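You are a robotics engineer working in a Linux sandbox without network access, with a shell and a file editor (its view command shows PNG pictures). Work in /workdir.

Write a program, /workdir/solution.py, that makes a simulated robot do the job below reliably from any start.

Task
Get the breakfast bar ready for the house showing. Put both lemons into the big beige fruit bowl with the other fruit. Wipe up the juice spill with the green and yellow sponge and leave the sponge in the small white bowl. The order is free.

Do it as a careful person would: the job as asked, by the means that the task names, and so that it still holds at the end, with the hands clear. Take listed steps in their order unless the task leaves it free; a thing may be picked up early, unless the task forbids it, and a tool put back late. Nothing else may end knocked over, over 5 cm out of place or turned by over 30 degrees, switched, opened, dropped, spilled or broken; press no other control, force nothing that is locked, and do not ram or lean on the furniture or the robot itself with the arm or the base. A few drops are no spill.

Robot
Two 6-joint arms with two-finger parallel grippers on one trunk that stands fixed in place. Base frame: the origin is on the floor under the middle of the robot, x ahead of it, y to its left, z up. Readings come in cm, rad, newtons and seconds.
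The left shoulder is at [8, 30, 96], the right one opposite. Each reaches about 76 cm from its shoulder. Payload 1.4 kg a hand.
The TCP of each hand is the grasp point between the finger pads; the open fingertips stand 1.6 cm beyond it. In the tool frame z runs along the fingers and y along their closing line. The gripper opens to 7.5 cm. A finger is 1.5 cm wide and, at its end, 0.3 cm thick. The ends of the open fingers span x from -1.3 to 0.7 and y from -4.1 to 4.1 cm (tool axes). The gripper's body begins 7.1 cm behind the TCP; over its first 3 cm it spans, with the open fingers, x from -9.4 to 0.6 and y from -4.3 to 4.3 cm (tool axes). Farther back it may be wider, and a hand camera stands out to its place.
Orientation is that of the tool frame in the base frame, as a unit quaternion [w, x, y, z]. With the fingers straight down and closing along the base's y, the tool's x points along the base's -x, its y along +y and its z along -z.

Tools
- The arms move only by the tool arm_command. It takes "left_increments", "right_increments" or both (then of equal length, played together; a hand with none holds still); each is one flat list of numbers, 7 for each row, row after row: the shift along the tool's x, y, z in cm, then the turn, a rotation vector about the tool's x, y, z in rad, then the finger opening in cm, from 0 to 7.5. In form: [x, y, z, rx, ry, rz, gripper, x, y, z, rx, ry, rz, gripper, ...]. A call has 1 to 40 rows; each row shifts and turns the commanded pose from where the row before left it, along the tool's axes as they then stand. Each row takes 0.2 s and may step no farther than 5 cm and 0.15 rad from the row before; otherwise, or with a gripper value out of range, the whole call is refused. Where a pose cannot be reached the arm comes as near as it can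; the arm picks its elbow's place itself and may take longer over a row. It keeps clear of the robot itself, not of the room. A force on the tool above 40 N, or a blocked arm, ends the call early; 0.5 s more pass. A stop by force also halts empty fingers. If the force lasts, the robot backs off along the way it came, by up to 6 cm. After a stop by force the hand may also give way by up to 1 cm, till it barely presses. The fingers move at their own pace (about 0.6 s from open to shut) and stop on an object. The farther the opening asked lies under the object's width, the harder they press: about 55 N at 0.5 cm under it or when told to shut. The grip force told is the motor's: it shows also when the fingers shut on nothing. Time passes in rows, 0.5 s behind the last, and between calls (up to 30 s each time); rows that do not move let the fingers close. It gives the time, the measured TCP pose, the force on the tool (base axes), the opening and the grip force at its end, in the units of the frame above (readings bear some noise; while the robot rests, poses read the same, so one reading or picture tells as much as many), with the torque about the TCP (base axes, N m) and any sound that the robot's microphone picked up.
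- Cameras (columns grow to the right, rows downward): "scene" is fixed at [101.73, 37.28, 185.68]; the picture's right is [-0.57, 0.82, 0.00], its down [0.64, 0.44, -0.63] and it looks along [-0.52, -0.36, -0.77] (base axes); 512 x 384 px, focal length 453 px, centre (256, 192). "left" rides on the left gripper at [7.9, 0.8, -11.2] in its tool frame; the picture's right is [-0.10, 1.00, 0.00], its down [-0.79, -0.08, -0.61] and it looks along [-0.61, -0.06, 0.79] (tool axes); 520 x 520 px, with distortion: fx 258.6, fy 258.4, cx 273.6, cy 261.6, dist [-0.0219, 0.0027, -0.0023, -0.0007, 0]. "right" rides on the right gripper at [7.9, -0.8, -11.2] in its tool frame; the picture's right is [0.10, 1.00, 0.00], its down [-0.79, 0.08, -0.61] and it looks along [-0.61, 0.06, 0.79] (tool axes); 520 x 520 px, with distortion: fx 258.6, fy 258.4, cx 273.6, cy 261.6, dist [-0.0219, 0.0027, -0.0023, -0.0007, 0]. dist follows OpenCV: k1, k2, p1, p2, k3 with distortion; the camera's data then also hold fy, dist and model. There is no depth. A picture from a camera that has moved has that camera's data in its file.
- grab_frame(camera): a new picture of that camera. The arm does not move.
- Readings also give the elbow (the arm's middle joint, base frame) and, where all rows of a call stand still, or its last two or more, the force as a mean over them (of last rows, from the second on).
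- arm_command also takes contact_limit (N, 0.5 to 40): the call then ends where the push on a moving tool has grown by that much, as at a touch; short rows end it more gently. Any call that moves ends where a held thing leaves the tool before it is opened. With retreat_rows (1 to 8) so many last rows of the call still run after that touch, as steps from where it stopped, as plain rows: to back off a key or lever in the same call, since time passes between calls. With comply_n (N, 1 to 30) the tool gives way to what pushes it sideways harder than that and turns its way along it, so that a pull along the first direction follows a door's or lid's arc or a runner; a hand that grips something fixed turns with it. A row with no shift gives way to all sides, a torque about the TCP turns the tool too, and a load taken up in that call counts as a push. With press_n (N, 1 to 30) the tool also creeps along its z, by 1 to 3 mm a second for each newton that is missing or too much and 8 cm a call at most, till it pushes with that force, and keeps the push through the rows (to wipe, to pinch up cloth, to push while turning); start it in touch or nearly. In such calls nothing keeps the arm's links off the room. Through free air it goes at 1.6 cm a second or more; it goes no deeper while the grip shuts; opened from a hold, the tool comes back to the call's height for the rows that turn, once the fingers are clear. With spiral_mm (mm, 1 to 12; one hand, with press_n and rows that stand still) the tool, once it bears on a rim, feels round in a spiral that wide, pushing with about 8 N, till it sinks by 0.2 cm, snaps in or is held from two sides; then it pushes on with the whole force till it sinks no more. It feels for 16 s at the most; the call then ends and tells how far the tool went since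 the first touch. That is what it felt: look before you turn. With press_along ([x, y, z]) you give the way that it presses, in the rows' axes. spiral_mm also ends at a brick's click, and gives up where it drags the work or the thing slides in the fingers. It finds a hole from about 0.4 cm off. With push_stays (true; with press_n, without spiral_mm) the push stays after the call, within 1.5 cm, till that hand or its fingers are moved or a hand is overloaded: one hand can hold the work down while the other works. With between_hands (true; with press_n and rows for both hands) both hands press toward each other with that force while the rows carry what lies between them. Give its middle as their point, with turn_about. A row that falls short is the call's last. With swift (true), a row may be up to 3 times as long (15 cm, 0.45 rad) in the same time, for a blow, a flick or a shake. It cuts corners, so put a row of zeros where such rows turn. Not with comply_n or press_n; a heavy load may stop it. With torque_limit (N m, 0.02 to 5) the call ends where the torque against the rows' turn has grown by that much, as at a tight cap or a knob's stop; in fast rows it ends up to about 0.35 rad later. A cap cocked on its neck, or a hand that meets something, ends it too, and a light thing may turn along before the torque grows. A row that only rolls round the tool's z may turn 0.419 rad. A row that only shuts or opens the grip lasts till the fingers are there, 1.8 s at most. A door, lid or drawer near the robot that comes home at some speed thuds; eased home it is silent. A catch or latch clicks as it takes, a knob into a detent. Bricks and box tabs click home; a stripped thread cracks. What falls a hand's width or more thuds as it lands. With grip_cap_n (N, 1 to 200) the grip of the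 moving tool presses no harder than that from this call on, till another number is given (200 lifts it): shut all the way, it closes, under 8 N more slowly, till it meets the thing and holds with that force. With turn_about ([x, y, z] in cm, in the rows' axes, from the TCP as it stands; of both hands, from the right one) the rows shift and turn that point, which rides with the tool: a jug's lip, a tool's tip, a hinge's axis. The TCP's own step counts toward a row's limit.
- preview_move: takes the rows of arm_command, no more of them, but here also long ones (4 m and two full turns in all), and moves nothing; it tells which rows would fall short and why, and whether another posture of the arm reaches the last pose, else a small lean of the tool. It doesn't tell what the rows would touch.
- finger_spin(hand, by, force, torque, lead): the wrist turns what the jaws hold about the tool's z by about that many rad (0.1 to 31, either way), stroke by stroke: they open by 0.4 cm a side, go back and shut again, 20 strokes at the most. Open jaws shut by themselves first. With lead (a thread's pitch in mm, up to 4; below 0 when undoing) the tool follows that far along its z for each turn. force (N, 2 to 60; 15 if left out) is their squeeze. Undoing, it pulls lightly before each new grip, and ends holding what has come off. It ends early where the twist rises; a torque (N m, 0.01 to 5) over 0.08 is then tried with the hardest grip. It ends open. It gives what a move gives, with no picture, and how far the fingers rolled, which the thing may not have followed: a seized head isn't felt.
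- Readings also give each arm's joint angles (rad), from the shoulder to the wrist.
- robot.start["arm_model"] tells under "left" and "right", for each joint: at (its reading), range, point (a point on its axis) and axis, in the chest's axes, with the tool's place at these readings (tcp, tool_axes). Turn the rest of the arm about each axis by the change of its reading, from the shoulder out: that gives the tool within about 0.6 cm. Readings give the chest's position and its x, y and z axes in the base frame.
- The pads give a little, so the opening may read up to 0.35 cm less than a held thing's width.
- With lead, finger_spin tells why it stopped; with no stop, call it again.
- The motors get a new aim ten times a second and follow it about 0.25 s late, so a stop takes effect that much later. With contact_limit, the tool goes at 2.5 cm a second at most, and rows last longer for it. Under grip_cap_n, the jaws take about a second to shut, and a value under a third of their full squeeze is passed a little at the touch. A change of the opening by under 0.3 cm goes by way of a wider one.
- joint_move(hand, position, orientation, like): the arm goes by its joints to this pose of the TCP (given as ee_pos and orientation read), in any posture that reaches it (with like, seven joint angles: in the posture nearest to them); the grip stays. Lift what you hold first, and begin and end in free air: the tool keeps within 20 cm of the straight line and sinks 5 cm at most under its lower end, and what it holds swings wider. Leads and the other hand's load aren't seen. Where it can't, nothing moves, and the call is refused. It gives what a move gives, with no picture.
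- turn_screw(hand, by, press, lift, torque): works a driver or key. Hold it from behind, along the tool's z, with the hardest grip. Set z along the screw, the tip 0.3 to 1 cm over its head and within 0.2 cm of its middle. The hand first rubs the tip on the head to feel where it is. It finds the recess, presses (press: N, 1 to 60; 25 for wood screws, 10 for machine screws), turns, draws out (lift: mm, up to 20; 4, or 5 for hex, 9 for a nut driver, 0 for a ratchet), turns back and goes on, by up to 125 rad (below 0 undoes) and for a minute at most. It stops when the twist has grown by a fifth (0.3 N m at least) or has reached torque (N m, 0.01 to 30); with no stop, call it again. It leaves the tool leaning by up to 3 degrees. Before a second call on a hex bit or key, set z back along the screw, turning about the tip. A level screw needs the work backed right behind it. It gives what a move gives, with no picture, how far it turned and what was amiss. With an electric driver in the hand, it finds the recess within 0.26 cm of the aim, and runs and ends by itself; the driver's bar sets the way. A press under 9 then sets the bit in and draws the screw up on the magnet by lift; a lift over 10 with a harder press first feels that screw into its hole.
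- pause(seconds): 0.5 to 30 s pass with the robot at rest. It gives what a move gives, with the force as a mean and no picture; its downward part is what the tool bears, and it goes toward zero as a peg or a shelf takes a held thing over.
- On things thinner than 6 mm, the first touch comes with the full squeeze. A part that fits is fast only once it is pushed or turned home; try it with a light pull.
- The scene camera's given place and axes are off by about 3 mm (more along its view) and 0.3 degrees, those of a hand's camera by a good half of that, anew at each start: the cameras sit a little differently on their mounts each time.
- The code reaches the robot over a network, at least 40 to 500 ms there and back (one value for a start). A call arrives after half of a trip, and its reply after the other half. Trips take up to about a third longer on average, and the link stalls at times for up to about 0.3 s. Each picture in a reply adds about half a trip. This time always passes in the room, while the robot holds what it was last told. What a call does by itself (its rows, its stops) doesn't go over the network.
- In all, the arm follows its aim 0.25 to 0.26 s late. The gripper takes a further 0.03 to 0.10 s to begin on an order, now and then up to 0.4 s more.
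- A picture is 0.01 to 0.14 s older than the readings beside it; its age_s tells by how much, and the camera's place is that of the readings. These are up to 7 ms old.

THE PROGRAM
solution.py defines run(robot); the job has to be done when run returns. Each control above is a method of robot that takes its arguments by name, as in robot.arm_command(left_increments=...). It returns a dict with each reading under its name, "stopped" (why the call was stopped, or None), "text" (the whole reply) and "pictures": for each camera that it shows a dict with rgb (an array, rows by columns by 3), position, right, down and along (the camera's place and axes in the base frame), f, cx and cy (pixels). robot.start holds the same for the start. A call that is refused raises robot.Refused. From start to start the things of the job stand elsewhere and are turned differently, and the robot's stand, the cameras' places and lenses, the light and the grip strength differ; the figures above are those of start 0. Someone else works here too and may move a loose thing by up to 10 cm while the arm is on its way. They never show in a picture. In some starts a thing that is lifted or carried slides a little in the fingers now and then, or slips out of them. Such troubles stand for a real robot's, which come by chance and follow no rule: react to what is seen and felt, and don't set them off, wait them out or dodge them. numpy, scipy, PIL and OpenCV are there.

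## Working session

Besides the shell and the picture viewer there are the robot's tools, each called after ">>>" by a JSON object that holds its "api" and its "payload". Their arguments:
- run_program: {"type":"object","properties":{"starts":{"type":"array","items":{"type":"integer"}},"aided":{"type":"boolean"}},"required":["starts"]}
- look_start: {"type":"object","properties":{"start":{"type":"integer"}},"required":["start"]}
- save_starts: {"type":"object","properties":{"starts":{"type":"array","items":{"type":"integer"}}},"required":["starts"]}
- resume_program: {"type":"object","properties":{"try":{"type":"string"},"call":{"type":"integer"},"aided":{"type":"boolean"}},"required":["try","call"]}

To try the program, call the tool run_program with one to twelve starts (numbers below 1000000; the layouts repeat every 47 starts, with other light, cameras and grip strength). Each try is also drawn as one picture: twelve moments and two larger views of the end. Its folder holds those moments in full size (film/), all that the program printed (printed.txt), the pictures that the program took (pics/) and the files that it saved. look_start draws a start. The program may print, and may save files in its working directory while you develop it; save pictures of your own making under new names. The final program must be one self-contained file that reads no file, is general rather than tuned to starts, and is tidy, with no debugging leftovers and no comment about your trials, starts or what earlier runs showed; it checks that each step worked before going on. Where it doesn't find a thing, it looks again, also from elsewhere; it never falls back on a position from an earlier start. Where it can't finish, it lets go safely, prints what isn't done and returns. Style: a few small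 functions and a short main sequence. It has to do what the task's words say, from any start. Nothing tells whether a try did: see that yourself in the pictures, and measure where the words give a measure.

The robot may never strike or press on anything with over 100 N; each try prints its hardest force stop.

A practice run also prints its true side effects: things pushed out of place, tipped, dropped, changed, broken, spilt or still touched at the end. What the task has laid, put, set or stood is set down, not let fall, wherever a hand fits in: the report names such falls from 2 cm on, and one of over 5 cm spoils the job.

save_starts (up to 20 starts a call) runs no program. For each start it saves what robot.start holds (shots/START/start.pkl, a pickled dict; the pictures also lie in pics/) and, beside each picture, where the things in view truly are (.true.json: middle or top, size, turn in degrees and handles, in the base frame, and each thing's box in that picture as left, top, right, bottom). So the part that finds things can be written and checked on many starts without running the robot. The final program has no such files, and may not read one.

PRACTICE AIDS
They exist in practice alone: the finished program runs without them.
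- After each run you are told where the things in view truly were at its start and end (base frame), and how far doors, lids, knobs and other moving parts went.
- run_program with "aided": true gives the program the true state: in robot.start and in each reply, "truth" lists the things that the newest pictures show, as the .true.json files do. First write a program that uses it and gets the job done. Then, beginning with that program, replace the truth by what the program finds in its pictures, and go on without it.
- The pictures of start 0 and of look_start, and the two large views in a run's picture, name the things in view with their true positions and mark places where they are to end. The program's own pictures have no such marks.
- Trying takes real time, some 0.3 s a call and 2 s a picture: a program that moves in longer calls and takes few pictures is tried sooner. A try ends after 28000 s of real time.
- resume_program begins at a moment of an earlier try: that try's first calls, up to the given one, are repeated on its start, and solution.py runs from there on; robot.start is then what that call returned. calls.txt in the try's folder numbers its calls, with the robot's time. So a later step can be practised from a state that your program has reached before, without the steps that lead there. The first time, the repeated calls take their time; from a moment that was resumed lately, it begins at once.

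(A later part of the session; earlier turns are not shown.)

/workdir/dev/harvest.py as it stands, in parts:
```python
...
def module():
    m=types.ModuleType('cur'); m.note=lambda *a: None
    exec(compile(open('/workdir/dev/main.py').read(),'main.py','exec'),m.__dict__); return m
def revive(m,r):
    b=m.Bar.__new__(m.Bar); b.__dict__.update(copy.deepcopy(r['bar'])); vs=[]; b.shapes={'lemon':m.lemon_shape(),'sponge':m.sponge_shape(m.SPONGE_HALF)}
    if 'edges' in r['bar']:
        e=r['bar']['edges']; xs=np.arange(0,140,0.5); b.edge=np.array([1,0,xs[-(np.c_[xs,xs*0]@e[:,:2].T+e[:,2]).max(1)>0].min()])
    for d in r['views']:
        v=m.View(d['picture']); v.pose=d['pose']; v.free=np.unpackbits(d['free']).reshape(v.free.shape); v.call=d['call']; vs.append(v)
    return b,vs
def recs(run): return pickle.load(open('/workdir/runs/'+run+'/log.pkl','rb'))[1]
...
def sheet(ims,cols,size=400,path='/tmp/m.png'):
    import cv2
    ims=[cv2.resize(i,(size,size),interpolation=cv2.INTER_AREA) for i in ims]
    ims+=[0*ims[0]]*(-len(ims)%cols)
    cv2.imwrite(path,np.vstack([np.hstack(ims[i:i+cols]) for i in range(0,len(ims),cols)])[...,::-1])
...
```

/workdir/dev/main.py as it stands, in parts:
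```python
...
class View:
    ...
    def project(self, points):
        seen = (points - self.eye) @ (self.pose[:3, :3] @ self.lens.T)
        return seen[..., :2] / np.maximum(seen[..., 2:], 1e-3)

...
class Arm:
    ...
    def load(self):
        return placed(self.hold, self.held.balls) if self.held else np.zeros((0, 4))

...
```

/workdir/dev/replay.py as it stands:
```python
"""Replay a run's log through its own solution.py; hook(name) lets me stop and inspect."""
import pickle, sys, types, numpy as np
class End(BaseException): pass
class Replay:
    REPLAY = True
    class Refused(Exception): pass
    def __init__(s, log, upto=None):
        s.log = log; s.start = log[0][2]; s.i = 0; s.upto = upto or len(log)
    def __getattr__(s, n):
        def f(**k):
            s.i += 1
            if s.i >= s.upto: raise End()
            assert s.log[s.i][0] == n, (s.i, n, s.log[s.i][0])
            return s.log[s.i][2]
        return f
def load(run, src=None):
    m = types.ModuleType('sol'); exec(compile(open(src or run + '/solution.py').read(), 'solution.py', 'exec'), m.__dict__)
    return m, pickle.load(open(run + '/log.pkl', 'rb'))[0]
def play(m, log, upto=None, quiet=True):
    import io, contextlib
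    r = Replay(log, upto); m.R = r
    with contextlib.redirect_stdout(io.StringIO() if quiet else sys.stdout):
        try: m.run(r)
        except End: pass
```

```bash
cd /workdir; cat dev/harvest.py; cat /tmp/rel.py; cat /tmp/rel2.py; cat dev/z_debug.py; cat dev/build.sh; cat dev/bowls.py; cat dev/hybrid.py
```

```text
"""Replay a run and store the inputs of the finders for offline work."""
import sys; sys.path.insert(0,'/workdir/dev')
from replay import *
import copy, time
def harvest(run):
    m,log=load('/workdir/runs/'+run)
    rec=[]; B=[]
    init=m.Bar.__init__
    def bi(s,r): init(s,r); B.append(s)
    m.Bar.__init__=bi
    vi=m.View.__init__
    def v_init(s,p): vi(s,p); s.call=m.R.i; s.picture=p
    m.View.__init__=v_init
    def snap():
        b=B[0]; return dict(dishes=dict(b.dishes),edges=b.edges,fruit=b.fruit.copy(),spill=b.spill.copy(),held=b.arm.held and b.arm.held.name,tool=b.arm.tool(),loose=copy.deepcopy(b.loose),truth=log[m.R.i][2].get('truth'),call=m.R.i)
    def sv(vs): return [dict(picture=v.picture,pose=v.pose.copy(),free=np.packbits(v.free),call=v.call) for v in vs]
    def wrap(name,vi):
        f0=getattr(m,name)
        def f(*a,**k):
            s=snap(); r=f0(*a,**k)
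            rec.append(dict(fn=name,views=sv(a[vi]),args=[getattr(x,'name',x) for x in a[vi+1:]],result=r,bar=s,fruit=B[0].fruit.copy(),run=run)); return r
        setattr(m,name,f)
    for n,i in (('find_rim',0),('fit_outline',1),('find_lemons',1),('find_sponge',1),('wet_points',1),('find_fruit',1)): wrap(n,i)
    play(m,log)
    pickle.dump(rec,open('/workdir/runs/'+run+'/rec.pkl','wb'))
    print(run,len(rec),m.R.i,len(log))
def module():
    m=types.ModuleType('cur'); m.note=lambda *a: None
    exec(compile(open('/workdir/dev/main.py').read(),'main.py','exec'),m.__dict__); return m
def revive(m,r):
    b=m.Bar.__new__(m.Bar); b.__dict__.update(copy.deepcopy(r['bar'])); vs=[]; b.shapes={'lemon':m.lemon_shape(),'sponge':m.sponge_shape(m.SPONGE_HALF)}
    if 'edges' in r['bar']:
        e=r['bar']['edges']; xs=np.arange(0,140,0.5); b.edge=np.array([1,0,xs[-(np.c_[xs,xs*0]@e[:,:2].T+e[:,2]).max(1)>0].min()])
    for d in r['views']:
        v=m.View(d['picture']); v.pose=d['pose']; v.free=np.unpackbits(d['free']).reshape(v.free.shape); v.call=d['call']; vs.append(v)
    return b,vs
def recs(run): return pickle.load(open('/workdir/runs/'+run+'/log.pkl','rb'))[1]
def logs(run): return pickle.load(open('/workdir/runs/'+run+'/log.pkl','rb'))[0]
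def overlay(m,v,mask,pts=None):
    import cv2
    im=v.rgb.copy(); M=v.masks[mask]
    im[M&~m.ndimage.binary_erosion(M)]=(255,0,255)
    im[v.free==0]=im[v.free==0]*0.6
    if pts is not None:
        for p in v.project(np.reshape(pts,(-1,3))): cv2.circle(im,p.clip(-9,999).astype(int).tolist(),1,(0,0,255),-1)
    out=np.zeros((520,520,3),np.uint8); out[:im.shape[0],:im.shape[1]]=im
    cv2.putText(out,str(v.call),(5,15),0,0.5,(0,255,255)); return out
def sheet(ims,cols,size=400,path='/tmp/m.png'):
    import cv2
    ims=[cv2.resize(i,(size,size),interpolation=cv2.INTER_AREA) for i in ims]
    ims+=[0*ims[0]]*(-len(ims)%cols)
    cv2.imwrite(path,np.vstack([np.hstack(ims[i:i+cols]) for i in range(0,len(ims),cols)])[...,::-1])
np.set_printoptions(precision=2,suppress=True,linewidth=200)
if __name__=='__main__':
    for r in sys.argv[1:]: harvest(r)
import sys; sys.path.insert(0,'/workdir/dev')
from harvest import *
import io,contextlib
run=sys.argv[1]
m,log=load('/workdir/runs/'+run)
f0=m.lemon_release; out=[]
class Stop(BaseException): pass
def f(arm):
    r=f0(arm); b=arm.bar
    out.append(dict(r=r,arm={k:copy.deepcopy(v) for k,v in arm.__dict__.items() if k not in('robot','bar','held')},bar={k:copy.deepcopy(v) for k,v in b.__dict__.items() if k not in('robot','arms','arm','scene','shapes')}))
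    if len(out)==2: raise Stop
    return r
m.lemon_release=f
try:
    with contextlib.redirect_stdout(io.StringIO()): play(m,log)
except Stop: pass
pickle.dump(out,open('/workdir/runs/'+run+'/rel.pkl','wb')); print(run,len(out))
import sys; sys.path.insert(0,'/workdir/dev')
from harvest import *
import glob
m=module()
def cases():
    for f in sorted(glob.glob('/workdir/runs/04*/rel.pkl')):
        for k,d in enumerate(pickle.load(open(f,'rb'))):
            b=m.Bar.__new__(m.Bar); b.__dict__.update(d['bar']); b.shapes={'lemon':m.lemon_shape(),'sponge':m.sponge_shape(m.SPONGE_HALF)}
            a=m.Arm.__new__(m.Arm); a.__dict__.update(d['arm']); a.bar=b; a.held=b.shapes['lemon']
            yield f.split('/')[-2][9:]+'.%d'%k,a,d['r']
def info(a,r):
    b=a.bar; p=(r@a.hold)[:3,3]
    near=m.rest_heights(b,p+m.grid(m.span(1.6,0.2),m.span(1.6,0.2),[0]),m.LEMON_RADIUS,b.fruit)[:,2].min()
    balls=a.body(r,m.hand_balls(m.loosened(a))); g=b.clearance(balls[:,None]); i=g.argmin()
    wall=m.wall_distance('fruit bowl',balls[i,:3]-b.dishes['fruit bowl'])-balls[i,3]
    return p[2]-near,g.min(),i-5,abs(wall-g[i])<1e-6,b.clearance(m.placed(m.ways_in(r[None]),a.load())).min()
if __name__=='__main__':
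    for n,a,r in cases():
        x=info(a,r)
        if x[0]>1: print(n,'fall %.1f gap %.2f ball %d wall %s load %.2f'%x,((r@a.hold)[:3,3]-a.bar.dishes['fruit bowl']),a.joints(r))


# ================= debug
import pickle, time, traceback, copy
np.set_printoptions(precision=2, suppress=True, linewidth=200)
def note(*a):
    print('   ', *[np.round(x, 2) if isinstance(x, (float, np.floating, np.ndarray)) else x for x in a])
G = {}
class Rec:
    def __init__(s, robot):
        s.r = robot; s.start = robot.start; s.Refused = robot.Refused; s.log = [('start', {}, dict(robot.start))]
    def __getattr__(s, n):
        def f(**k):
            r = getattr(s.r, n)(**k); s.log.append((n, k, dict(r))); i = len(s.log) - 1
            if n == 'arm_command':
                h = 'left' if 'left_increments' in k else 'right'
                print(f"#{i} {h[0]} n={len(k[h+'_increments'])//7} t={r['t']} {r[h+'_ee_pos']} F{r[h+'_ft_force']} o={r[h+'_opening']} g={r[h+'_grasp_force']}", r['stopped'] or '',
                      *[l for l in r['text'].split('\n') if not l.startswith(('left_', 'right_', 't:', 'chest', 'left joints', 'right joints', 'truth', 'stopped'))])
            elif n == 'pause':
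                print(f"#{i} pause t={r['t']}", *[f"o={r[h+'_opening']} g={r[h+'_grasp_force']}" for h in ('left','right')], *[l for l in r['text'].split('\n') if 'sound' in l or 'heard' in l])
            else:
                print(f'#{i}', n, k if n == 'grab_frame' else r['text'][:80])
            return r
        return f
_follow = Arm.follow
def follow(self, path, *a, **k):
    _follow(self, path, *a, **k)
    note('q', self.q, 'true', self.tool()[:3, 3], 'lag', (self.tool() - self.tool(path[-1]))[:3, 3])
Arm.follow = follow
_look = Arm.look
def look(self):
    before = self.tool(); v = _look(self)
    note('jump', (self.tool() - before)[:3, 3], np.degrees(self.errors[:6]).round(1), self.errors[6:12].round(1), np.degrees(self.errors[12:]))
    return v
Arm.look = look
_bi = Bar.__init__
def bi(s, r): _bi(s, r); G['bar'] = s
Bar.__init__ = bi
_vi = View.__init__
def vi(s, p): _vi(s, p); s.call = len(G['r'].log) - 1; s.picture = p
View.__init__ = vi
REC = []
def _wrap(name, k):
    f0 = globals()[name]
    def f(*a, **kw):
        b = G['bar']; log = G['r'].log
        s = dict(dishes=dict(b.dishes), edge=b.edge, fruit=b.fruit.copy(), spill=b.spill.copy(), held=b.arm.held and b.arm.held.name, tool=b.arm.tool(), loose=copy.deepcopy(b.loose), truth=log[-1][2].get('truth'), call=len(log) - 1)
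        vs = [dict(picture=v.picture, pose=v.pose.copy(), free=np.packbits(v.free), call=v.call) for v in a[k]]
        r = f0(*a, **kw)
        REC.append(dict(fn=name, views=vs, args=[getattr(x, 'name', None if getattr(x, 'size', 0) > 3000 else x) for x in a[k + 1:]], result=copy.deepcopy(r), bar=s, fruit=b.fruit.copy()))
        return r
    globals()[name] = f
for _n, _i in (('find_dish', 1), ('fit_outline', 1), ('find_lemons', 1), ('find_sponge', 1), ('wet_points', 1), ('find_fruit', 1)): _wrap(_n, _i)
_run = run
def run(robot):
    r = G['r'] = Rec(robot)
    try: _run(r)
    except Exception: print(traceback.format_exc())
    finally:
        if not getattr(robot, 'REPLAY', None) is True: pickle.dump((r.log, REC), open('log.pkl', 'wb'))
        print('\n' * 3 + ' ' * 2500)
#!/bin/bash
cd /workdir
if [ "$1" = final ]; then grep -v -E '^\s*note\(' dev/main.py > solution.py; else cat dev/main.py dev/z_debug.py > solution.py; fi
python -m py_compile solution.py && python -m pyflakes solution.py 2>/dev/null; wc -l solution.py
import glob,re,sys,numpy as np
for f in sorted(glob.glob(f'/workdir/runs/{sys.argv[1]}_*/printed.txt')):
    last={};far=[];sp=[]
    for l in open(f):
        if '=====' in l: step=l.split()[-1]
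        m=re.search(r'dish (small bowl|fruit bowl) \[([^\]]*)\] ([\d.\-]+) (\d+)',l)
        if m:
            p=np.array(m[2].replace(',',' ').split(),float); s=float(m[3]); n=int(m[4])
            d=np.linalg.norm(p-last[m[1]]) if m[1] in last else 0
            if s>0.68 and (m[1] not in last or n>2 and m[1]=='small bowl'): last[m[1]]=p
            if d>1.5: far.append((m[1][0],step[-5:],s,round(float(d),1)))
            if step=='put_away_sponge' and m[1]=='small bowl' and n==2: sp.append('%.2f/%.1f'%(s,d))
    print(f.split('/')[-2],' '.join(sp),far)


# ---- replay 036_start1613 up to call 187, then go on live
_new_set_down, _new_wipe = set_down, wipe
def set_down(arm, release):
    if arm.held.name == "sponge": return _new_set_down(arm, release)
    planned = arm.hold[:3, 3].copy()
    approach(arm, release)
    release = release @ pose(planned - arm.hold[:3, 3])
    arm.reach(backed(release, 2.5), limit=3)
    arm.reach(release, limit=1.3, step=0.5)
    arm.bar.scene_view()
    opening, arm.held = loosened(arm), None
    arm.set_grip(opening)
    arm.reach(backed(release, 7))
    arm.set_grip(OPEN)
def wipe(arm, depth):
    path, cost = strokes(arm, arm.hold)
    first = arm.bar.clearance(arm.body(ways_in(path)), floor=False).min(0).clip(max=2.5).argmax()
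    start, pressed = path[first], pose(-depth * UP) @ [*path[first:], *path[::-1], *path[:first + 1]]
    approach(arm, start)
    arm.reach(backed(start, 2), limit=3)
    arm.bar.wiped.append(arm.bar.spill)
    arm.follow(arm.joints(np.array([start, *pressed, start, backed(start, 7)])), step=1.2)
class Hybrid:
    def __init__(s, robot):
        s.r = robot; s.Refused = robot.Refused; s.i = 0
        s.L = pickle.load(open('/workdir/runs/036_start1613/log.pkl', 'rb'))[0]; s.start = s.L[0][2]
    def __getattr__(s, n):
        def f(**k):
            s.i += 1
            if s.i > 187: return getattr(s.r, n)(**k)
            assert s.L[s.i][0] == n, (s.i, n)
            return s.L[s.i][2]
        return f
_run2 = run
def run(robot): _run2(Hybrid(robot))
```

```bash
cd /workdir; ls shots | tr '\n' ' '; python - <<'E'
import json,glob
for s in sorted(glob.glob('shots/*'),key=lambda s:int(s.split('/')[1]))[:60]:
    for f in glob.glob(s+'/pics/*scene*.true.json'):
        t=json.load(open(f))
        t=t if isinstance(t,list) else t.get('things',t)
        for x in t:
            if 'fruit' in str(x.get('name','')) : print(s,{k:v for k,v in x.items() if k!='name'})
E
ls runs/044_start33 runs/044_start33/pics | head -30; cat runs/044_start33/printed.txt
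```

```text
0 1 10 11 114493 117514 12 120950 129640 13 1332 14 144410 14668 147175 147360 15 1505 151493 16 167622 17 175667 18 184725 18593 188772 19 2 200838 224635 22656 231733 232720 233357 260077 268147 274537 277598 278828 282289 287012 291363 3 302707 309923 312563 315865 320925 330978 336823 357025 369249 37649 378596 387470 4 403367 429464 431136 442900 44994 462907 48427 486783 496981 499939 5 500626 508780 512939 521238 53542 537515 548500 563871 572149 59244 6 60309 619980 622145 63701 644015 654388 657300 662136 667970 670473 689507 698403 7 740601 758113 761024 768103 787374 788634 789434 789533 794583 795768 797499 8 833263 858804 860878 868245 872486 883859 886026 891789 9 919185 921112 946636 954853 961553 966798 986173 shots/0 {'centre': [67.0, 1.0, 100.5], 'size': [37.2, 36.3, 16.1], 'yaw': 90.0, 'tilt': 0, 'foot_top_z': [92.5, 108.6], 'box': [112, 177, 301, 338]}
shots/1 {'centre': [67.0, 1.0, 100.5], 'size': [37.2, 36.3, 16.1], 'yaw': 90.0, 'tilt': 0, 'foot_top_z': [92.5, 108.6], 'box': [154, 100, 269, 191]}
shots/2 {'centre': [67.0, 6.0, 100.5], 'size': [37.2, 36.3, 16.1], 'yaw': 90.0, 'tilt': 0, 'foot_top_z': [92.5, 108.6], 'box': [145, 87, 270, 190]}
shots/3 {'centre': [72.0, 1.0, 100.5], 'size': [37.2, 36.3, 16.1], 'yaw': 90.0, 'tilt': 0, 'foot_top_z': [92.5, 108.6], 'box': [113, 175, 296, 328]}
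shots/4 {'centre': [67.0, 6.0, 100.5], 'size': [37.2, 36.3, 16.1], 'yaw': 90.0, 'tilt': 0, 'foot_top_z': [92.5, 108.6], 'box': [184, 199, 334, 305]}
shots/5 {'centre': [57.0, 11.0, 100.5], 'size': [37.2, 36.3, 16.1], 'yaw': 90.0, 'tilt': 0, 'foot_top_z': [92.5, 108.6], 'box': [238, 177, 408, 309]}
shots/6 {'centre': [67.0, 11.0, 100.5], 'size': [37.2, 36.3, 16.1], 'yaw': 90.0, 'tilt': 0, 'foot_top_z': [92.5, 108.6], 'box': [283, 122, 415, 230]}
shots/7 {'centre': [67.0, 6.0, 100.5], 'size': [37.2, 36.3, 16.1], 'yaw': 90.0, 'tilt': 0, 'foot_top_z': [92.5, 108.6], 'box': [224, 95, 358, 199]}
shots/8 {'centre': [57.0, 1.0, 100.5], 'size': [37.2, 36.3, 16.1], 'yaw': 90.0, 'tilt': 0, 'foot_top_z': [92.5, 108.6], 'box': [231, 197, 390, 313]}
shots/9 {'centre': [62.0, 1.0, 100.5], 'size': [37.2, 36.3, 16.1], 'yaw': 90.0, 'tilt': 0, 'foot_top_z': [92.5, 108.6], 'box': [123, 187, 293, 335]}
shots/10 {'centre': [57.0, 21.0, 100.5], 'size': [37.2, 36.3, 16.1], 'yaw': 90.0, 'tilt': 0, 'foot_top_z': [92.5, 108.6], 'box': [190, 102, 316, 198]}
shots/11 {'centre': [67.0, -4.0, 100.5], 'size': [37.2, 36.3, 16.1], 'yaw': 90.0, 'tilt': 0, 'foot_top_z': [92.5, 108.6], 'box': [193, 199, 348, 305]}
shots/12 {'centre': [57.0, 11.0, 100.5], 'size': [37.2, 36.3, 16.1], 'yaw': 90.0, 'tilt': 0, 'foot_top_z': [92.5, 108.6], 'box': [231, 157, 406, 286]}
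shots/13 {'centre': [57.0, 1.0, 100.5], 'size': [37.2, 36.3, 16.1], 'yaw': 90.0, 'tilt': 0, 'foot_top_z': [92.5, 108.6], 'box': [119, 135, 290, 268]}
shots/14 {'centre': [67.0, 1.0, 100.5], 'size': [37.2, 36.3, 16.1], 'yaw': 90.0, 'tilt': 0, 'foot_top_z': [92.5, 108.6], 'box': [117, 125, 260, 246]}
shots/15 {'centre': [57.0, 1.0, 100.5], 'size': [37.2, 36.3, 16.1], 'yaw': 90.0, 'tilt': 0, 'foot_top_z': [92.5, 108.6], 'box': [259, 118, 384, 221]}
shots/16 {'centre': [57.0, 11.0, 100.5], 'size': [37.2, 36.3, 16.1], 'yaw': 90.0, 'tilt': 0, 'foot_top_z': [92.5, 108.6], 'box': [133, 132, 259, 235]}
shots/17 {'centre': [57.0, 11.0, 100.5], 'size': [37.2, 36.3, 16.1], 'yaw': 90.0, 'tilt': 0, 'foot_top_z': [92.5, 108.6], 'box': [151, 163, 286, 285]}
shots/18 {'centre': [57.0, 1.0, 100.5], 'size': [37.2, 36.3, 16.1], 'yaw': 90.0, 'tilt': 0, 'foot_top_z': [92.5, 108.6], 'box': [141, 182, 322, 339]}
shots/19 {'centre': [67.0, -4.0, 100.5], 'size': [37.2, 36.3, 16.1], 'yaw': 90.0, 'tilt': 0, 'foot_top_z': [92.5, 108.6], 'box': [186, 189, 335, 320]}
shots/1332 {'centre': [57.0, 11.0, 100.5], 'size': [37.2, 36.3, 16.1], 'yaw': 90.0, 'tilt': 0, 'foot_top_z': [92.5, 108.6], 'box': [145, 164, 289, 295]}
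shots/1505 {'centre': [67.0, 1.0, 100.5], 'size': [37.2, 36.3, 16.1], 'yaw': 90.0, 'tilt': 0, 'foot_top_z': [92.5, 108.6], 'box': [187, 129, 317, 215]}
shots/14668 {'centre': [67.0, 6.0, 100.5], 'size': [37.2, 36.3, 16.1], 'yaw': 90.0, 'tilt': 0, 'foot_top_z': [92.5, 108.6], 'box': [166, 189, 356, 344]}
shots/18593 {'centre': [57.0, 11.0, 100.5], 'size': [37.2, 36.3, 16.1], 'yaw': 90.0, 'tilt': 0, 'foot_top_z': [92.5, 108.6], 'box': [157, 113, 271, 204]}
shots/22656 {'centre': [67.0, 6.0, 100.5], 'size': [37.2, 36.3, 16.1], 'yaw': 90.0, 'tilt': 0, 'foot_top_z': [92.5, 108.6], 'box': [198, 205, 349, 309]}
shots/37649 {'centre': [67.0, 6.0, 100.5], 'size': [37.2, 36.3, 16.1], 'yaw': 90.0, 'tilt': 0, 'foot_top_z': [92.5, 108.6], 'box': [233, 184, 380, 293]}
shots/44994 {'centre': [57.0, 1.0, 100.5], 'size': [37.2, 36.3, 16.1], 'yaw': 90.0, 'tilt': 0, 'foot_top_z': [92.5, 108.6], 'box': [200, 168, 378, 324]}
shots/48427 {'centre': [57.0, 11.0, 100.5], 'size': [37.2, 36.3, 16.1], 'yaw': 90.0, 'tilt': 0, 'foot_top_z': [92.5, 108.6], 'box': [139, 148, 268, 260]}
shots/53542 {'centre': [62.0, 1.0, 100.5], 'size': [37.2, 36.3, 16.1], 'yaw': 90.0, 'tilt': 0, 'foot_top_z': [92.5, 108.6], 'box': [224, 196, 394, 316]}
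shots/59244 {'centre': [67.0, 6.0, 100.5], 'size': [37.2, 36.3, 16.1], 'yaw': 90.0, 'tilt': 0, 'foot_top_z': [92.5, 108.6], 'box': [151, 107, 271, 203]}
shots/60309 {'centre': [57.0, 1.0, 100.5], 'size': [37.2, 36.3, 16.1], 'yaw': 90.0, 'tilt': 0, 'foot_top_z': [92.5, 108.6], 'box': [243, 191, 403, 305]}
shots/63701 {'centre': [57.0, 11.0, 100.5], 'size': [37.2, 36.3, 16.1], 'yaw': 90.0, 'tilt': 0, 'foot_top_z': [92.5, 108.6], 'box': [206, 202, 367, 313]}
shots/114493 {'centre': [67.0, 1.0, 100.5], 'size': [37.2, 36.3, 16.1], 'yaw': 90.0, 'tilt': 0, 'foot_top_z': [92.5, 108.6], 'box': [196, 99, 335, 208]}
shots/117514 {'centre': [67.0, 1.0, 100.5], 'size': [37.2, 36.3, 16.1], 'yaw': 90.0, 'tilt': 0, 'foot_top_z': [92.5, 108.6], 'box': [119, 99, 265, 215]}
shots/120950 {'centre': [67.0, -4.0, 100.5], 'size': [37.2, 36.3, 16.1], 'yaw': 90.0, 'tilt': 0, 'foot_top_z': [92.5, 108.6], 'box': [211, 184, 389, 323]}
shots/129640 {'centre': [67.0, 1.0, 100.5], 'size': [37.2, 36.3, 16.1], 'yaw': 90.0, 'tilt': 0, 'foot_top_z': [92.5, 108.6], 'box': [119, 185, 307, 353]}
shots/144410 {'centre': [57.0, 1.0, 100.5], 'size': [37.2, 36.3, 16.1], 'yaw': 90.0, 'tilt': 0, 'foot_top_z': [92.5, 108.6], 'box': [205, 196, 352, 310]}
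shots/147175 {'centre': [57.0, 1.0, 100.5], 'size': [37.2, 36.3, 16.1], 'yaw': 90.0, 'tilt': 0, 'foot_top_z': [92.5, 108.6], 'box': [186, 196, 365, 329]}
shots/147360 {'centre': [57.0, 1.0, 100.5], 'size': [37.2, 36.3, 16.1], 'yaw': 90.0, 'tilt': 0, 'foot_top_z': [92.5, 108.6], 'box': [233, 141, 390, 270]}
shots/151493 {'centre': [57.0, 11.0, 100.5], 'size': [37.2, 36.3, 16.1], 'yaw': 90.0, 'tilt': 0, 'foot_top_z': [92.5, 108.6], 'box': [220, 149, 390, 287]}
shots/167622 {'centre': [67.0, 1.0, 100.5], 'size': [37.2, 36.3, 16.1], 'yaw': 90.0, 'tilt': 0, 'foot_top_z': [92.5, 108.6], 'box': [226, 178, 384, 294]}
shots/175667 {'centre': [57.0, 11.0, 100.5], 'size': [37.2, 36.3, 16.1], 'yaw': 90.0, 'tilt': 0, 'foot_top_z': [92.5, 108.6], 'box': [120, 133, 281, 268]}
shots/184725 {'centre': [57.0, 1.0, 100.5], 'size': [37.2, 36.3, 16.1], 'yaw': 90.0, 'tilt': 0, 'foot_top_z': [92.5, 108.6], 'box': [183, 197, 361, 323]}
shots/188772 {'centre': [67.0, 1.0, 100.5], 'size': [37.2, 36.3, 16.1], 'yaw': 90.0, 'tilt': 0, 'foot_top_z': [92.5, 108.6], 'box': [209, 112, 353, 222]}
shots/200838 {'centre': [67.0, 6.0, 100.5], 'size': [37.2, 36.3, 16.1], 'yaw': 90.0, 'tilt': 0, 'foot_top_z': [92.5, 108.6], 'box': [216, 122, 341, 205]}
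shots/224635 {'centre': [57.0, 1.0, 100.5], 'size': [37.2, 36.3, 16.1], 'yaw': 90.0, 'tilt': 0, 'foot_top_z': [92.5, 108.6], 'box': [141, 177, 318, 321]}
shots/231733 {'centre': [67.0, 1.0, 100.5], 'size': [37.2, 36.3, 16.1], 'yaw': 90.0, 'tilt': 0, 'foot_top_z': [92.5, 108.6], 'box': [184, 116, 318, 212]}
shots/232720 {'centre': [67.0, 1.0, 100.5], 'size': [37.2, 36.3, 16.1], 'yaw': 90.0, 'tilt': 0, 'foot_top_z': [92.5, 108.6], 'box': [213, 192, 382, 320]}
shots/233357 {'centre': [67.0, 6.0, 100.5], 'size': [37.2, 36.3, 16.1], 'yaw': 90.0, 'tilt': 0, 'foot_top_z': [92.5, 108.6], 'box': [267, 153, 443, 296]}
shots/260077 {'centre': [57.0, 1.0, 100.5], 'size': [37.2, 36.3, 16.1], 'yaw': 90.0, 'tilt': 0, 'foot_top_z': [92.5, 108.6], 'box': [197, 100, 350, 225]}
shots/268147 {'centre': [57.0, 11.0, 100.5], 'size': [37.2, 36.3, 16.1], 'yaw': 90.0, 'tilt': 0, 'foot_top_z': [92.5, 108.6], 'box': [142, 141, 278, 261]}
shots/274537 {'centre': [57.0, 21.0, 100.5], 'size': [37.2, 36.3, 16.1], 'yaw': 90.0, 'tilt': 0, 'foot_top_z': [92.5, 108.6], 'box': [224, 196, 383, 314]}
shots/277598 {'centre': [57.0, 11.0, 100.5], 'size': [37.2, 36.3, 16.1], 'yaw': 90.0, 'tilt': 0, 'foot_top_z': [92.5, 108.6], 'box': [158, 183, 344, 318]}
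shots/278828 {'centre': [67.0, 6.0, 100.5], 'size': [37.2, 36.3, 16.1], 'yaw': 90.0, 'tilt': 0, 'foot_top_z': [92.5, 108.6], 'box': [177, 179, 350, 322]}
shots/282289 {'centre': [67.0, 6.0, 100.5], 'size': [37.2, 36.3, 16.1], 'yaw': 90.0, 'tilt': 0, 'foot_top_z': [92.5, 108.6], 'box': [194, 185, 387, 331]}
shots/287012 {'centre': [67.0, 1.0, 100.5], 'size': [37.2, 36.3, 16.1], 'yaw': 90.0, 'tilt': 0, 'foot_top_z': [92.5, 108.6], 'box': [102, 174, 305, 338]}
shots/291363 {'centre': [57.0, 21.0, 100.5], 'size': [37.2, 36.3, 16.1], 'yaw': 90.0, 'tilt': 0, 'foot_top_z': [92.5, 108.6], 'box': [200, 189, 365, 318]}
shots/302707 {'centre': [67.0, 11.0, 100.5], 'size': [37.2, 36.3, 16.1], 'yaw': 90.0, 'tilt': 0, 'foot_top_z': [92.5, 108.6], 'box': [214, 195, 387, 317]}
shots/309923 {'centre': [57.0, 11.0, 100.5], 'size': [37.2, 36.3, 16.1], 'yaw': 90.0, 'tilt': 0, 'foot_top_z': [92.5, 108.6], 'box': [227, 194, 397, 315]}
shots/312563 {'centre': [57.0, 1.0, 100.5], 'size': [37.2, 36.3, 16.1], 'yaw': 90.0, 'tilt': 0, 'foot_top_z': [92.5, 108.6], 'box': [197, 103, 320, 196]}
runs/044_start33:
calls.txt
film
film.png
pics
printed.txt
solution.py

runs/044_start33/pics:
000_left.json
000_left.png
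000_right.json
000_right.png
000_scene.json
000_scene.png
006_scene.json
006_scene.png
009_right.json
009_right.png
013_right.json
013_right.png
017_right.json
017_right.png
022_left.json
022_left.png
026_left.json
026_left.png
030_left.json
030_left.png
031_scene.json
Trouble: there is no room in the fruit bowl
Trouble: there is no room in the fruit bowl
Trouble: there is no room in the fruit bowl
Trouble: there is no room in the fruit bowl
Trouble: there is no room in the fruit bowl
Trouble: there is no room in the fruit bowl
Trouble: there is no room in the fruit bowl
Trouble: there is no room in the fruit bowl
Trouble: there is no room in the fruit bowl
Trouble: there is no room in the fruit bowl
Trouble: there is no room in the fruit bowl
NOT DONE: both lemons in the fruit bowl
Done: spill wiped up
Done: sponge in the small bowl
Done: hands clear
```

```bash
cd /workdir; cat > /tmp/rimv.py <<'E'
import sys; sys.path.insert(0,'/workdir/dev')
from harvest import *
import cv2, json, glob
m=module()
ims=[]
def crop(v,foot,size=500):
    rim=foot+18.2*m.RING+15.7*m.UP
    px=v.project(rim); c=(px.max(0)+px.min(0))/2; h=np.ptp(px,axis=0).max()*0.58
    s=size/(2*h); A=np.array([[s,0,size/2-s*c[0]],[0,s,size/2-s*c[1]]])
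    im=cv2.warpAffine(v.rgb,A,(size,size),flags=cv2.INTER_CUBIC)
    for k,p in enumerate(px): cv2.circle(im,(A@[*p,1]).astype(int).tolist(),3 if k==24 else 1,(255,0,0),-1)
    return im
for run,foot in (('050_start32',[67,6,92.5]),('050_start33',[67,1,92.5]),('050_start34',[67,6,92.5])):
    R=[r for r in recs(run) if r['fn']=='find_dish' and r['args'][0]=='fruit bowl']
    r=[r for r in R if len(r['views'])==3][0]
    b,vs=revive(m,r)
    ims+=[crop(v,np.array(foot)) for v in vs]
sheet(ims,3,500)
E
python /tmp/rimv.py
```

```text
(no output)
```

View /tmp/m.png

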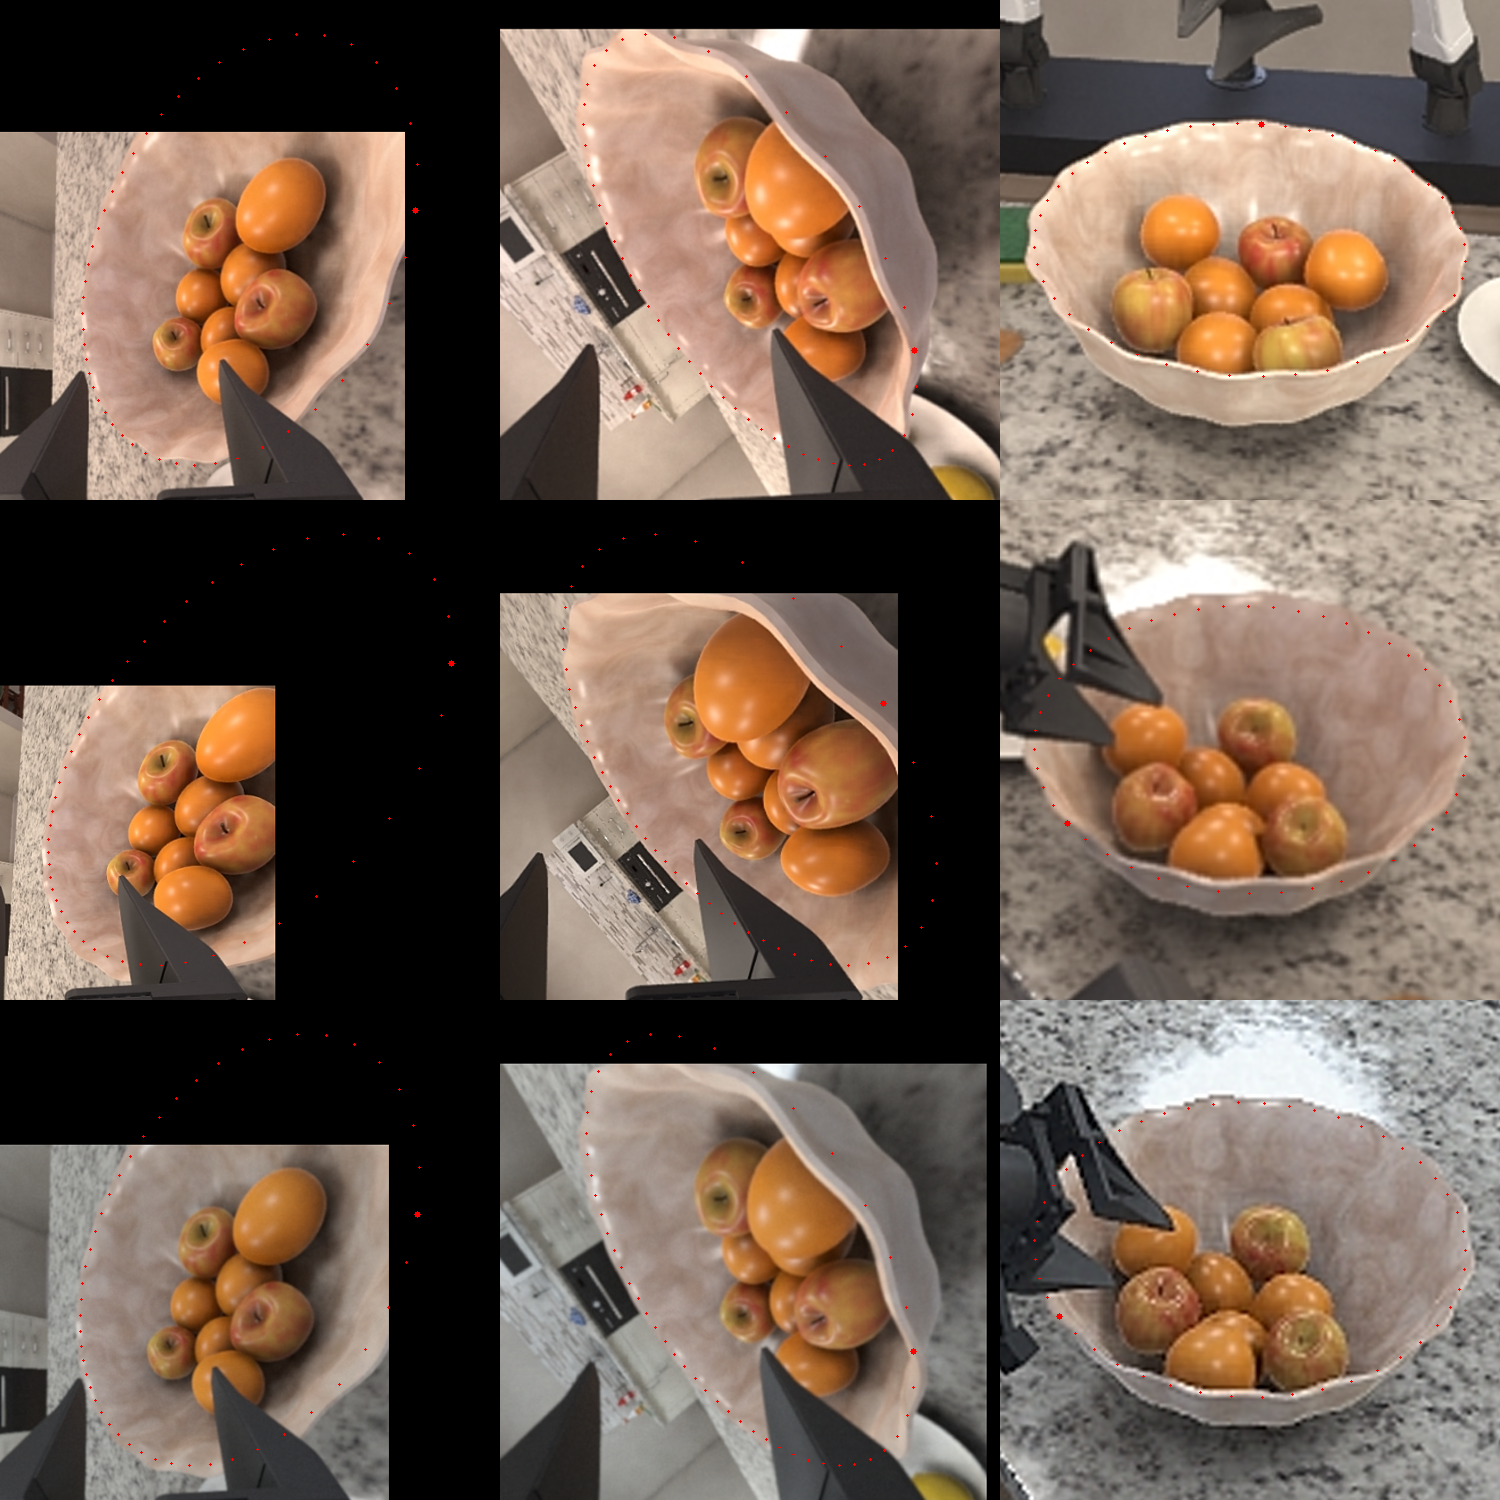

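```bash
cd /workdir; cat dev/lags.py; cat dev/replay.py; grep -n -A45 "hollows" runs/050_start32/printed.txt | grep -v -E "calib|dish|grab_frame|pause" | cut -c1-220 | head -70
```

```text
import glob,re,sys,numpy as np
for f in sorted(glob.glob(f'/workdir/runs/{sys.argv[1]}_*/printed.txt')):
    out=[];cur=[];lag=None;sc=[];g=False
    for l in open(f):
        if '=====' in l:
            if len(cur)>=6 and ('lemons' in step or 'sponge' in step): out.append(step[9:12]+' '+' '.join('%.1f'%c for c in cur[-5:])+' s'+'%.2f'%min(sc[-5:]))
            step=l.split()[-1];cur=[];sc=[]
        m=re.search(r'lag \[([^\]]*)\]',l)
        if m: lag=np.linalg.norm(np.array(m[1].split(),float))
        m=re.search(r'dish (small bowl|fruit bowl) \[([^\]]*)\] ([\d.\-]+) 2',l)
        if m and step!='get_ready' and m[1]==('fruit bowl' if 'lemons' in step else 'small bowl'): cur.append(lag); sc.append(float(m[3]))
    print(f.split('/')[-2],' | '.join(out))
"""Replay a run's log through its own solution.py; hook(name) lets me stop and inspect."""
import pickle, sys, types, numpy as np
class End(BaseException): pass
class Replay:
    REPLAY = True
    class Refused(Exception): pass
    def __init__(s, log, upto=None):
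        s.log = log; s.start = log[0][2]; s.i = 0; s.upto = upto or len(log)
    def __getattr__(s, n):
        def f(**k):
            s.i += 1
            if s.i >= s.upto: raise End()
            assert s.log[s.i][0] == n, (s.i, n, s.log[s.i][0])
            return s.log[s.i][2]
        return f
def load(run, src=None):
    m = types.ModuleType('sol'); exec(compile(open(src or run + '/solution.py').read(), 'solution.py', 'exec'), m.__dict__)
    return m, pickle.load(open(run + '/log.pkl', 'rb'))[0]
def play(m, log, upto=None, quiet=True):
    import io, contextlib
    r = Replay(log, upto); m.R = r
    with contextlib.redirect_stdout(io.StringIO() if quiet else sys.stdout):
        try: m.run(r)
        except End: pass
292:    hollows [[-10.2, 7.0, 11.3], [-11.8, -1.5, 10.5], [2.5, 10.2, 8.6], [0.5, 0.2, 10.3], [-3.2, -11.8, 11.0], [9.8, -0.5, 7.9], [7.8, -6.5, 8.1]]
293-    plan 2.51 3.45 [ 56.57  12.87 104.72] y [0.2  0.96 0.18] z [ 0.71 -0.01 -0.71] gap 0.45
294-    plan 1.81 2.63 [ 56.58  12.59 104.42] y [0.3  0.94 0.18] z [ 0.69 -0.09 -0.72] gap 0.49
295-#107 l n=14 t=213.3 [53.44, 13.6, 111.75] F[-6.6, 4.0, -5.9] o=5.17 g=26.3 
296-    q [-0.4   0.56  0.68  1.15  0.2  -0.07] true [ 53.55  12.89 112.  ] lag [-0.43 -0.03  1.08]
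299-    jump [0. 0. 0.] [-0.2 -0.   0.  -1.3  0.2 -0.5] [-0.3 -0.4 -0.1 -0.1 -0.1 -0. ] [0. 0. 0. 0. 0. 0.]
300-    fit lemon [ 53.65  12.71 112.01] [ 0.9  -0.24 -0.38] 102 [0.07 0.12 0.45] [ 0.04 -0.14 -0.16 -0.   -0.15 -0.02]
301-    hold [-0.27  0.   -0.01] [-0.13 -0.14  0.08]
305-#111 l n=2 t=216.8 [53.9, 13.55, 111.02] F[3.4, -1.0, 1.2] o=5.17 g=25.8 
306-    q [-0.4   0.6   0.63  1.18  0.2  -0.06] true [ 54.    12.85 111.24] lag [-0.01 -0.02  0.17]
309-    jump [0. 0. 0.] [-0.2 -0.   0.  -1.3  0.2 -0.5] [-0.3 -0.4 -0.1 -0.1 -0.1 -0. ] [0. 0. 0. 0. 0. 0.]
313-#115 l n=2 t=219.8 [54.44, 13.25, 108.75] F[2.1, -0.7, 0.1] o=5.17 g=25.8 
314-    q [-0.4   0.6   0.72  1.11  0.19 -0.04] true [ 54.59  12.59 108.93] lag [ 0.02 -0.22 -0.75]
315-#116 l n=1 t=220.7 [54.61, 13.45, 108.86] F[11.9, -6.4, 6.3] o=5.17 g=26.4 
316-    q [-0.39  0.6   0.73  1.1   0.17 -0.04] true [ 54.73  12.68 108.99] lag [ 0.16 -0.08 -0.55]
317-#117 l n=1 t=221.4 [54.47, 13.56, 109.63] F[6.8, -4.5, 2.3] o=5.17 g=26.7 
318-    q [-0.39  0.58  0.73  1.1   0.17 -0.05] true [ 54.59  12.87 109.82] lag [-0.02  0.09  0.28]
321-    jump [ 0.01 -0.01 -0.05] [-0.2 -0.   0.  -1.3  0.2 -0.5] [-0.3 -0.4 -0.1 -0.1 -0.1 -0. ] [0. 0. 0. 0. 0. 0.]
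325-#121 l n=2 t=224.6 [54.91, 13.46, 108.45] F[4.9, -2.3, 2.5] o=5.17 g=25.8 
326-    q [-0.39  0.57  0.79  1.05  0.18 -0.06] true [ 55.02  12.8  108.65] lag [-0.11  0.06  0.36]
327-#122 l n=1 t=225.4 [54.97, 13.38, 107.9] F[5.9, -3.2, 2.9] o=5.17 g=26.0 
328-    q [-0.39  0.57  0.82  1.03  0.18 -0.06] true [ 55.1   12.77 108.09] lag [-0.    0.02 -0.28]
331-    jump [0. 0. 0.] [-0.2 -0.   0.  -1.3  0.2 -0.5] [-0.3 -0.4 -0.1 -0.1 -0.1 -0. ] [0. 0. 0. 0. 0. 0.]
335-#126 l n=2 t=228.5 [55.51, 13.33, 107.18] F[9.7, -5.0, 5.5] o=5.17 g=25.6 
336-    q [-0.39  0.57  0.85  0.99  0.18 -0.06] true [ 55.65  12.63 107.37] lag [-0.03 -0.04  0.47]
337-#127 l n=1 t=229.3 [55.63, 13.27, 106.54] F[8.1, -4.2, 4.0] o=5.17 g=26.0 
--
437:    hollows [[-12.0, -1.8, 10.9], [-6.8, 11.8, 13.5], [2.8, 10.2, 8.7], [0.0, -0.5, 10.3], [-3.2, -11.8, 11.0], [9.8, -0.5, 7.9], [7.8, -6.5, 8.1]]
438-    plan 4.0 6.62 [ 54.88   4.   104.56] y [ 0.21  0.96 -0.19] z [ 0.71 -0.28 -0.64] gap 0.07
439-    plan 2.83 4.7 [ 54.85   3.69 104.27] y [ 0.1   0.98 -0.19] z [ 0.68 -0.21 -0.71] gap 0.21
440-#173 l n=17 t=312.2 [52.07, 5.43, 111.43] F[-8.4, 4.4, -7.5] o=5.24 g=28.1 
441-    q [-0.51  0.62  0.61  1.15  0.18  0.43] true [ 52.15   4.71 111.63] lag [-0.14  0.23  0.89]
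446-    jump [-0.06  0.05 -0.21] [-0.3 -0.  -0.1 -1.1  0.2 -0.5] [-0.2 -0.4 -0.2 -0.1 -0.  -0.1] [-0.01  0.05  0.05  0.19  0.03 -0.18]
447-    fit lemon [ 52.23   4.81 111.81] [ 0.99 -0.11 -0.01] 107 [0.12 0.19 0.33] [ 0.   -0.01  0.    0.   -0.01 -0.01]
451-#177 l n=1 t=315.3 [52.05, 4.97, 110.77] F[3.1, -2.2, 2.4] o=5.24 g=28.3 
452-    q [-0.51  0.63  0.61  1.15  0.15  0.43] true [ 52.06   4.28 110.83] lag [-0.23 -0.2   0.09]
453-#178 l n=1 t=316.3 [52.3, 4.85, 110.07] F[-9.9, 4.1, -9.4] o=5.24 g=28.1 
454-    q [-0.51  0.64  0.61  1.14  0.14  0.44] true [ 52.3    4.19 110.05] lag [ 0.06 -0.26 -0.7 ]
455-#179 l n=1 t=317.1 [52.36, 5.05, 110.56] F[1.3, -2.0, 0.1] o=5.24 g=28.9 
456-    q [-0.5   0.64  0.6   1.15  0.14  0.44] true [ 52.41   4.43 110.59] lag [ 0.12  0.   -0.01]
461-    jump [-0.16 -0.15 -0.04] [-0.5  0.1 -0.2 -1.   0.2 -0.4] [-0.2 -0.2 -0.1 -0.1 -0.  -0.1] [-0.11  0.05  0.06  0.21 -0.13 -0.18]
465-#183 l n=2 t=320.4 [53.06, 5.0, 108.55] F[-3.1, 2.1, -4.1] o=5.24 g=28.0 
466-    q [-0.5   0.62  0.71  1.06  0.14  0.44] true [ 52.91   4.21 108.55] lag [ 0.07 -0.1  -0.8 ]
467-#184 l n=1 t=321.1 [53.05, 5.16, 109.11] F[-1.4, 0.6, -3.9] o=5.24 g=28.2 
468-    q [-0.5   0.62  0.7   1.07  0.14  0.44] true [ 52.89   4.33 109.11] lag [ 0.03  0.03 -0.08]
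473-    jump [ 0.   -0.02  0.02] [-0.6  0.2 -0.2 -1.   0.2 -0.3] [-0.2 -0.1 -0.1 -0.1 -0.  -0.1] [-0.1   0.05  0.05  0.18 -0.11 -0.19]
477-#188 l n=2 t=324.5 [53.52, 4.97, 108.53] F[6.7, -3.8, 3.5] o=5.24 g=28.4 
478-    q [-0.49  0.61  0.74  1.02  0.14  0.43] true [ 53.38   4.18 108.49] lag [-0.01  0.04  0.53]
479-#189 l n=1 t=325.3 [53.54, 4.96, 108.03] F[6.5, -3.6, 2.8] o=5.24 g=28.0 
480-    q [-0.5   0.61  0.78  1.    0.14  0.43] true [ 53.34   4.08 107.93] lag [-0.05 -0.07 -0.14]
```

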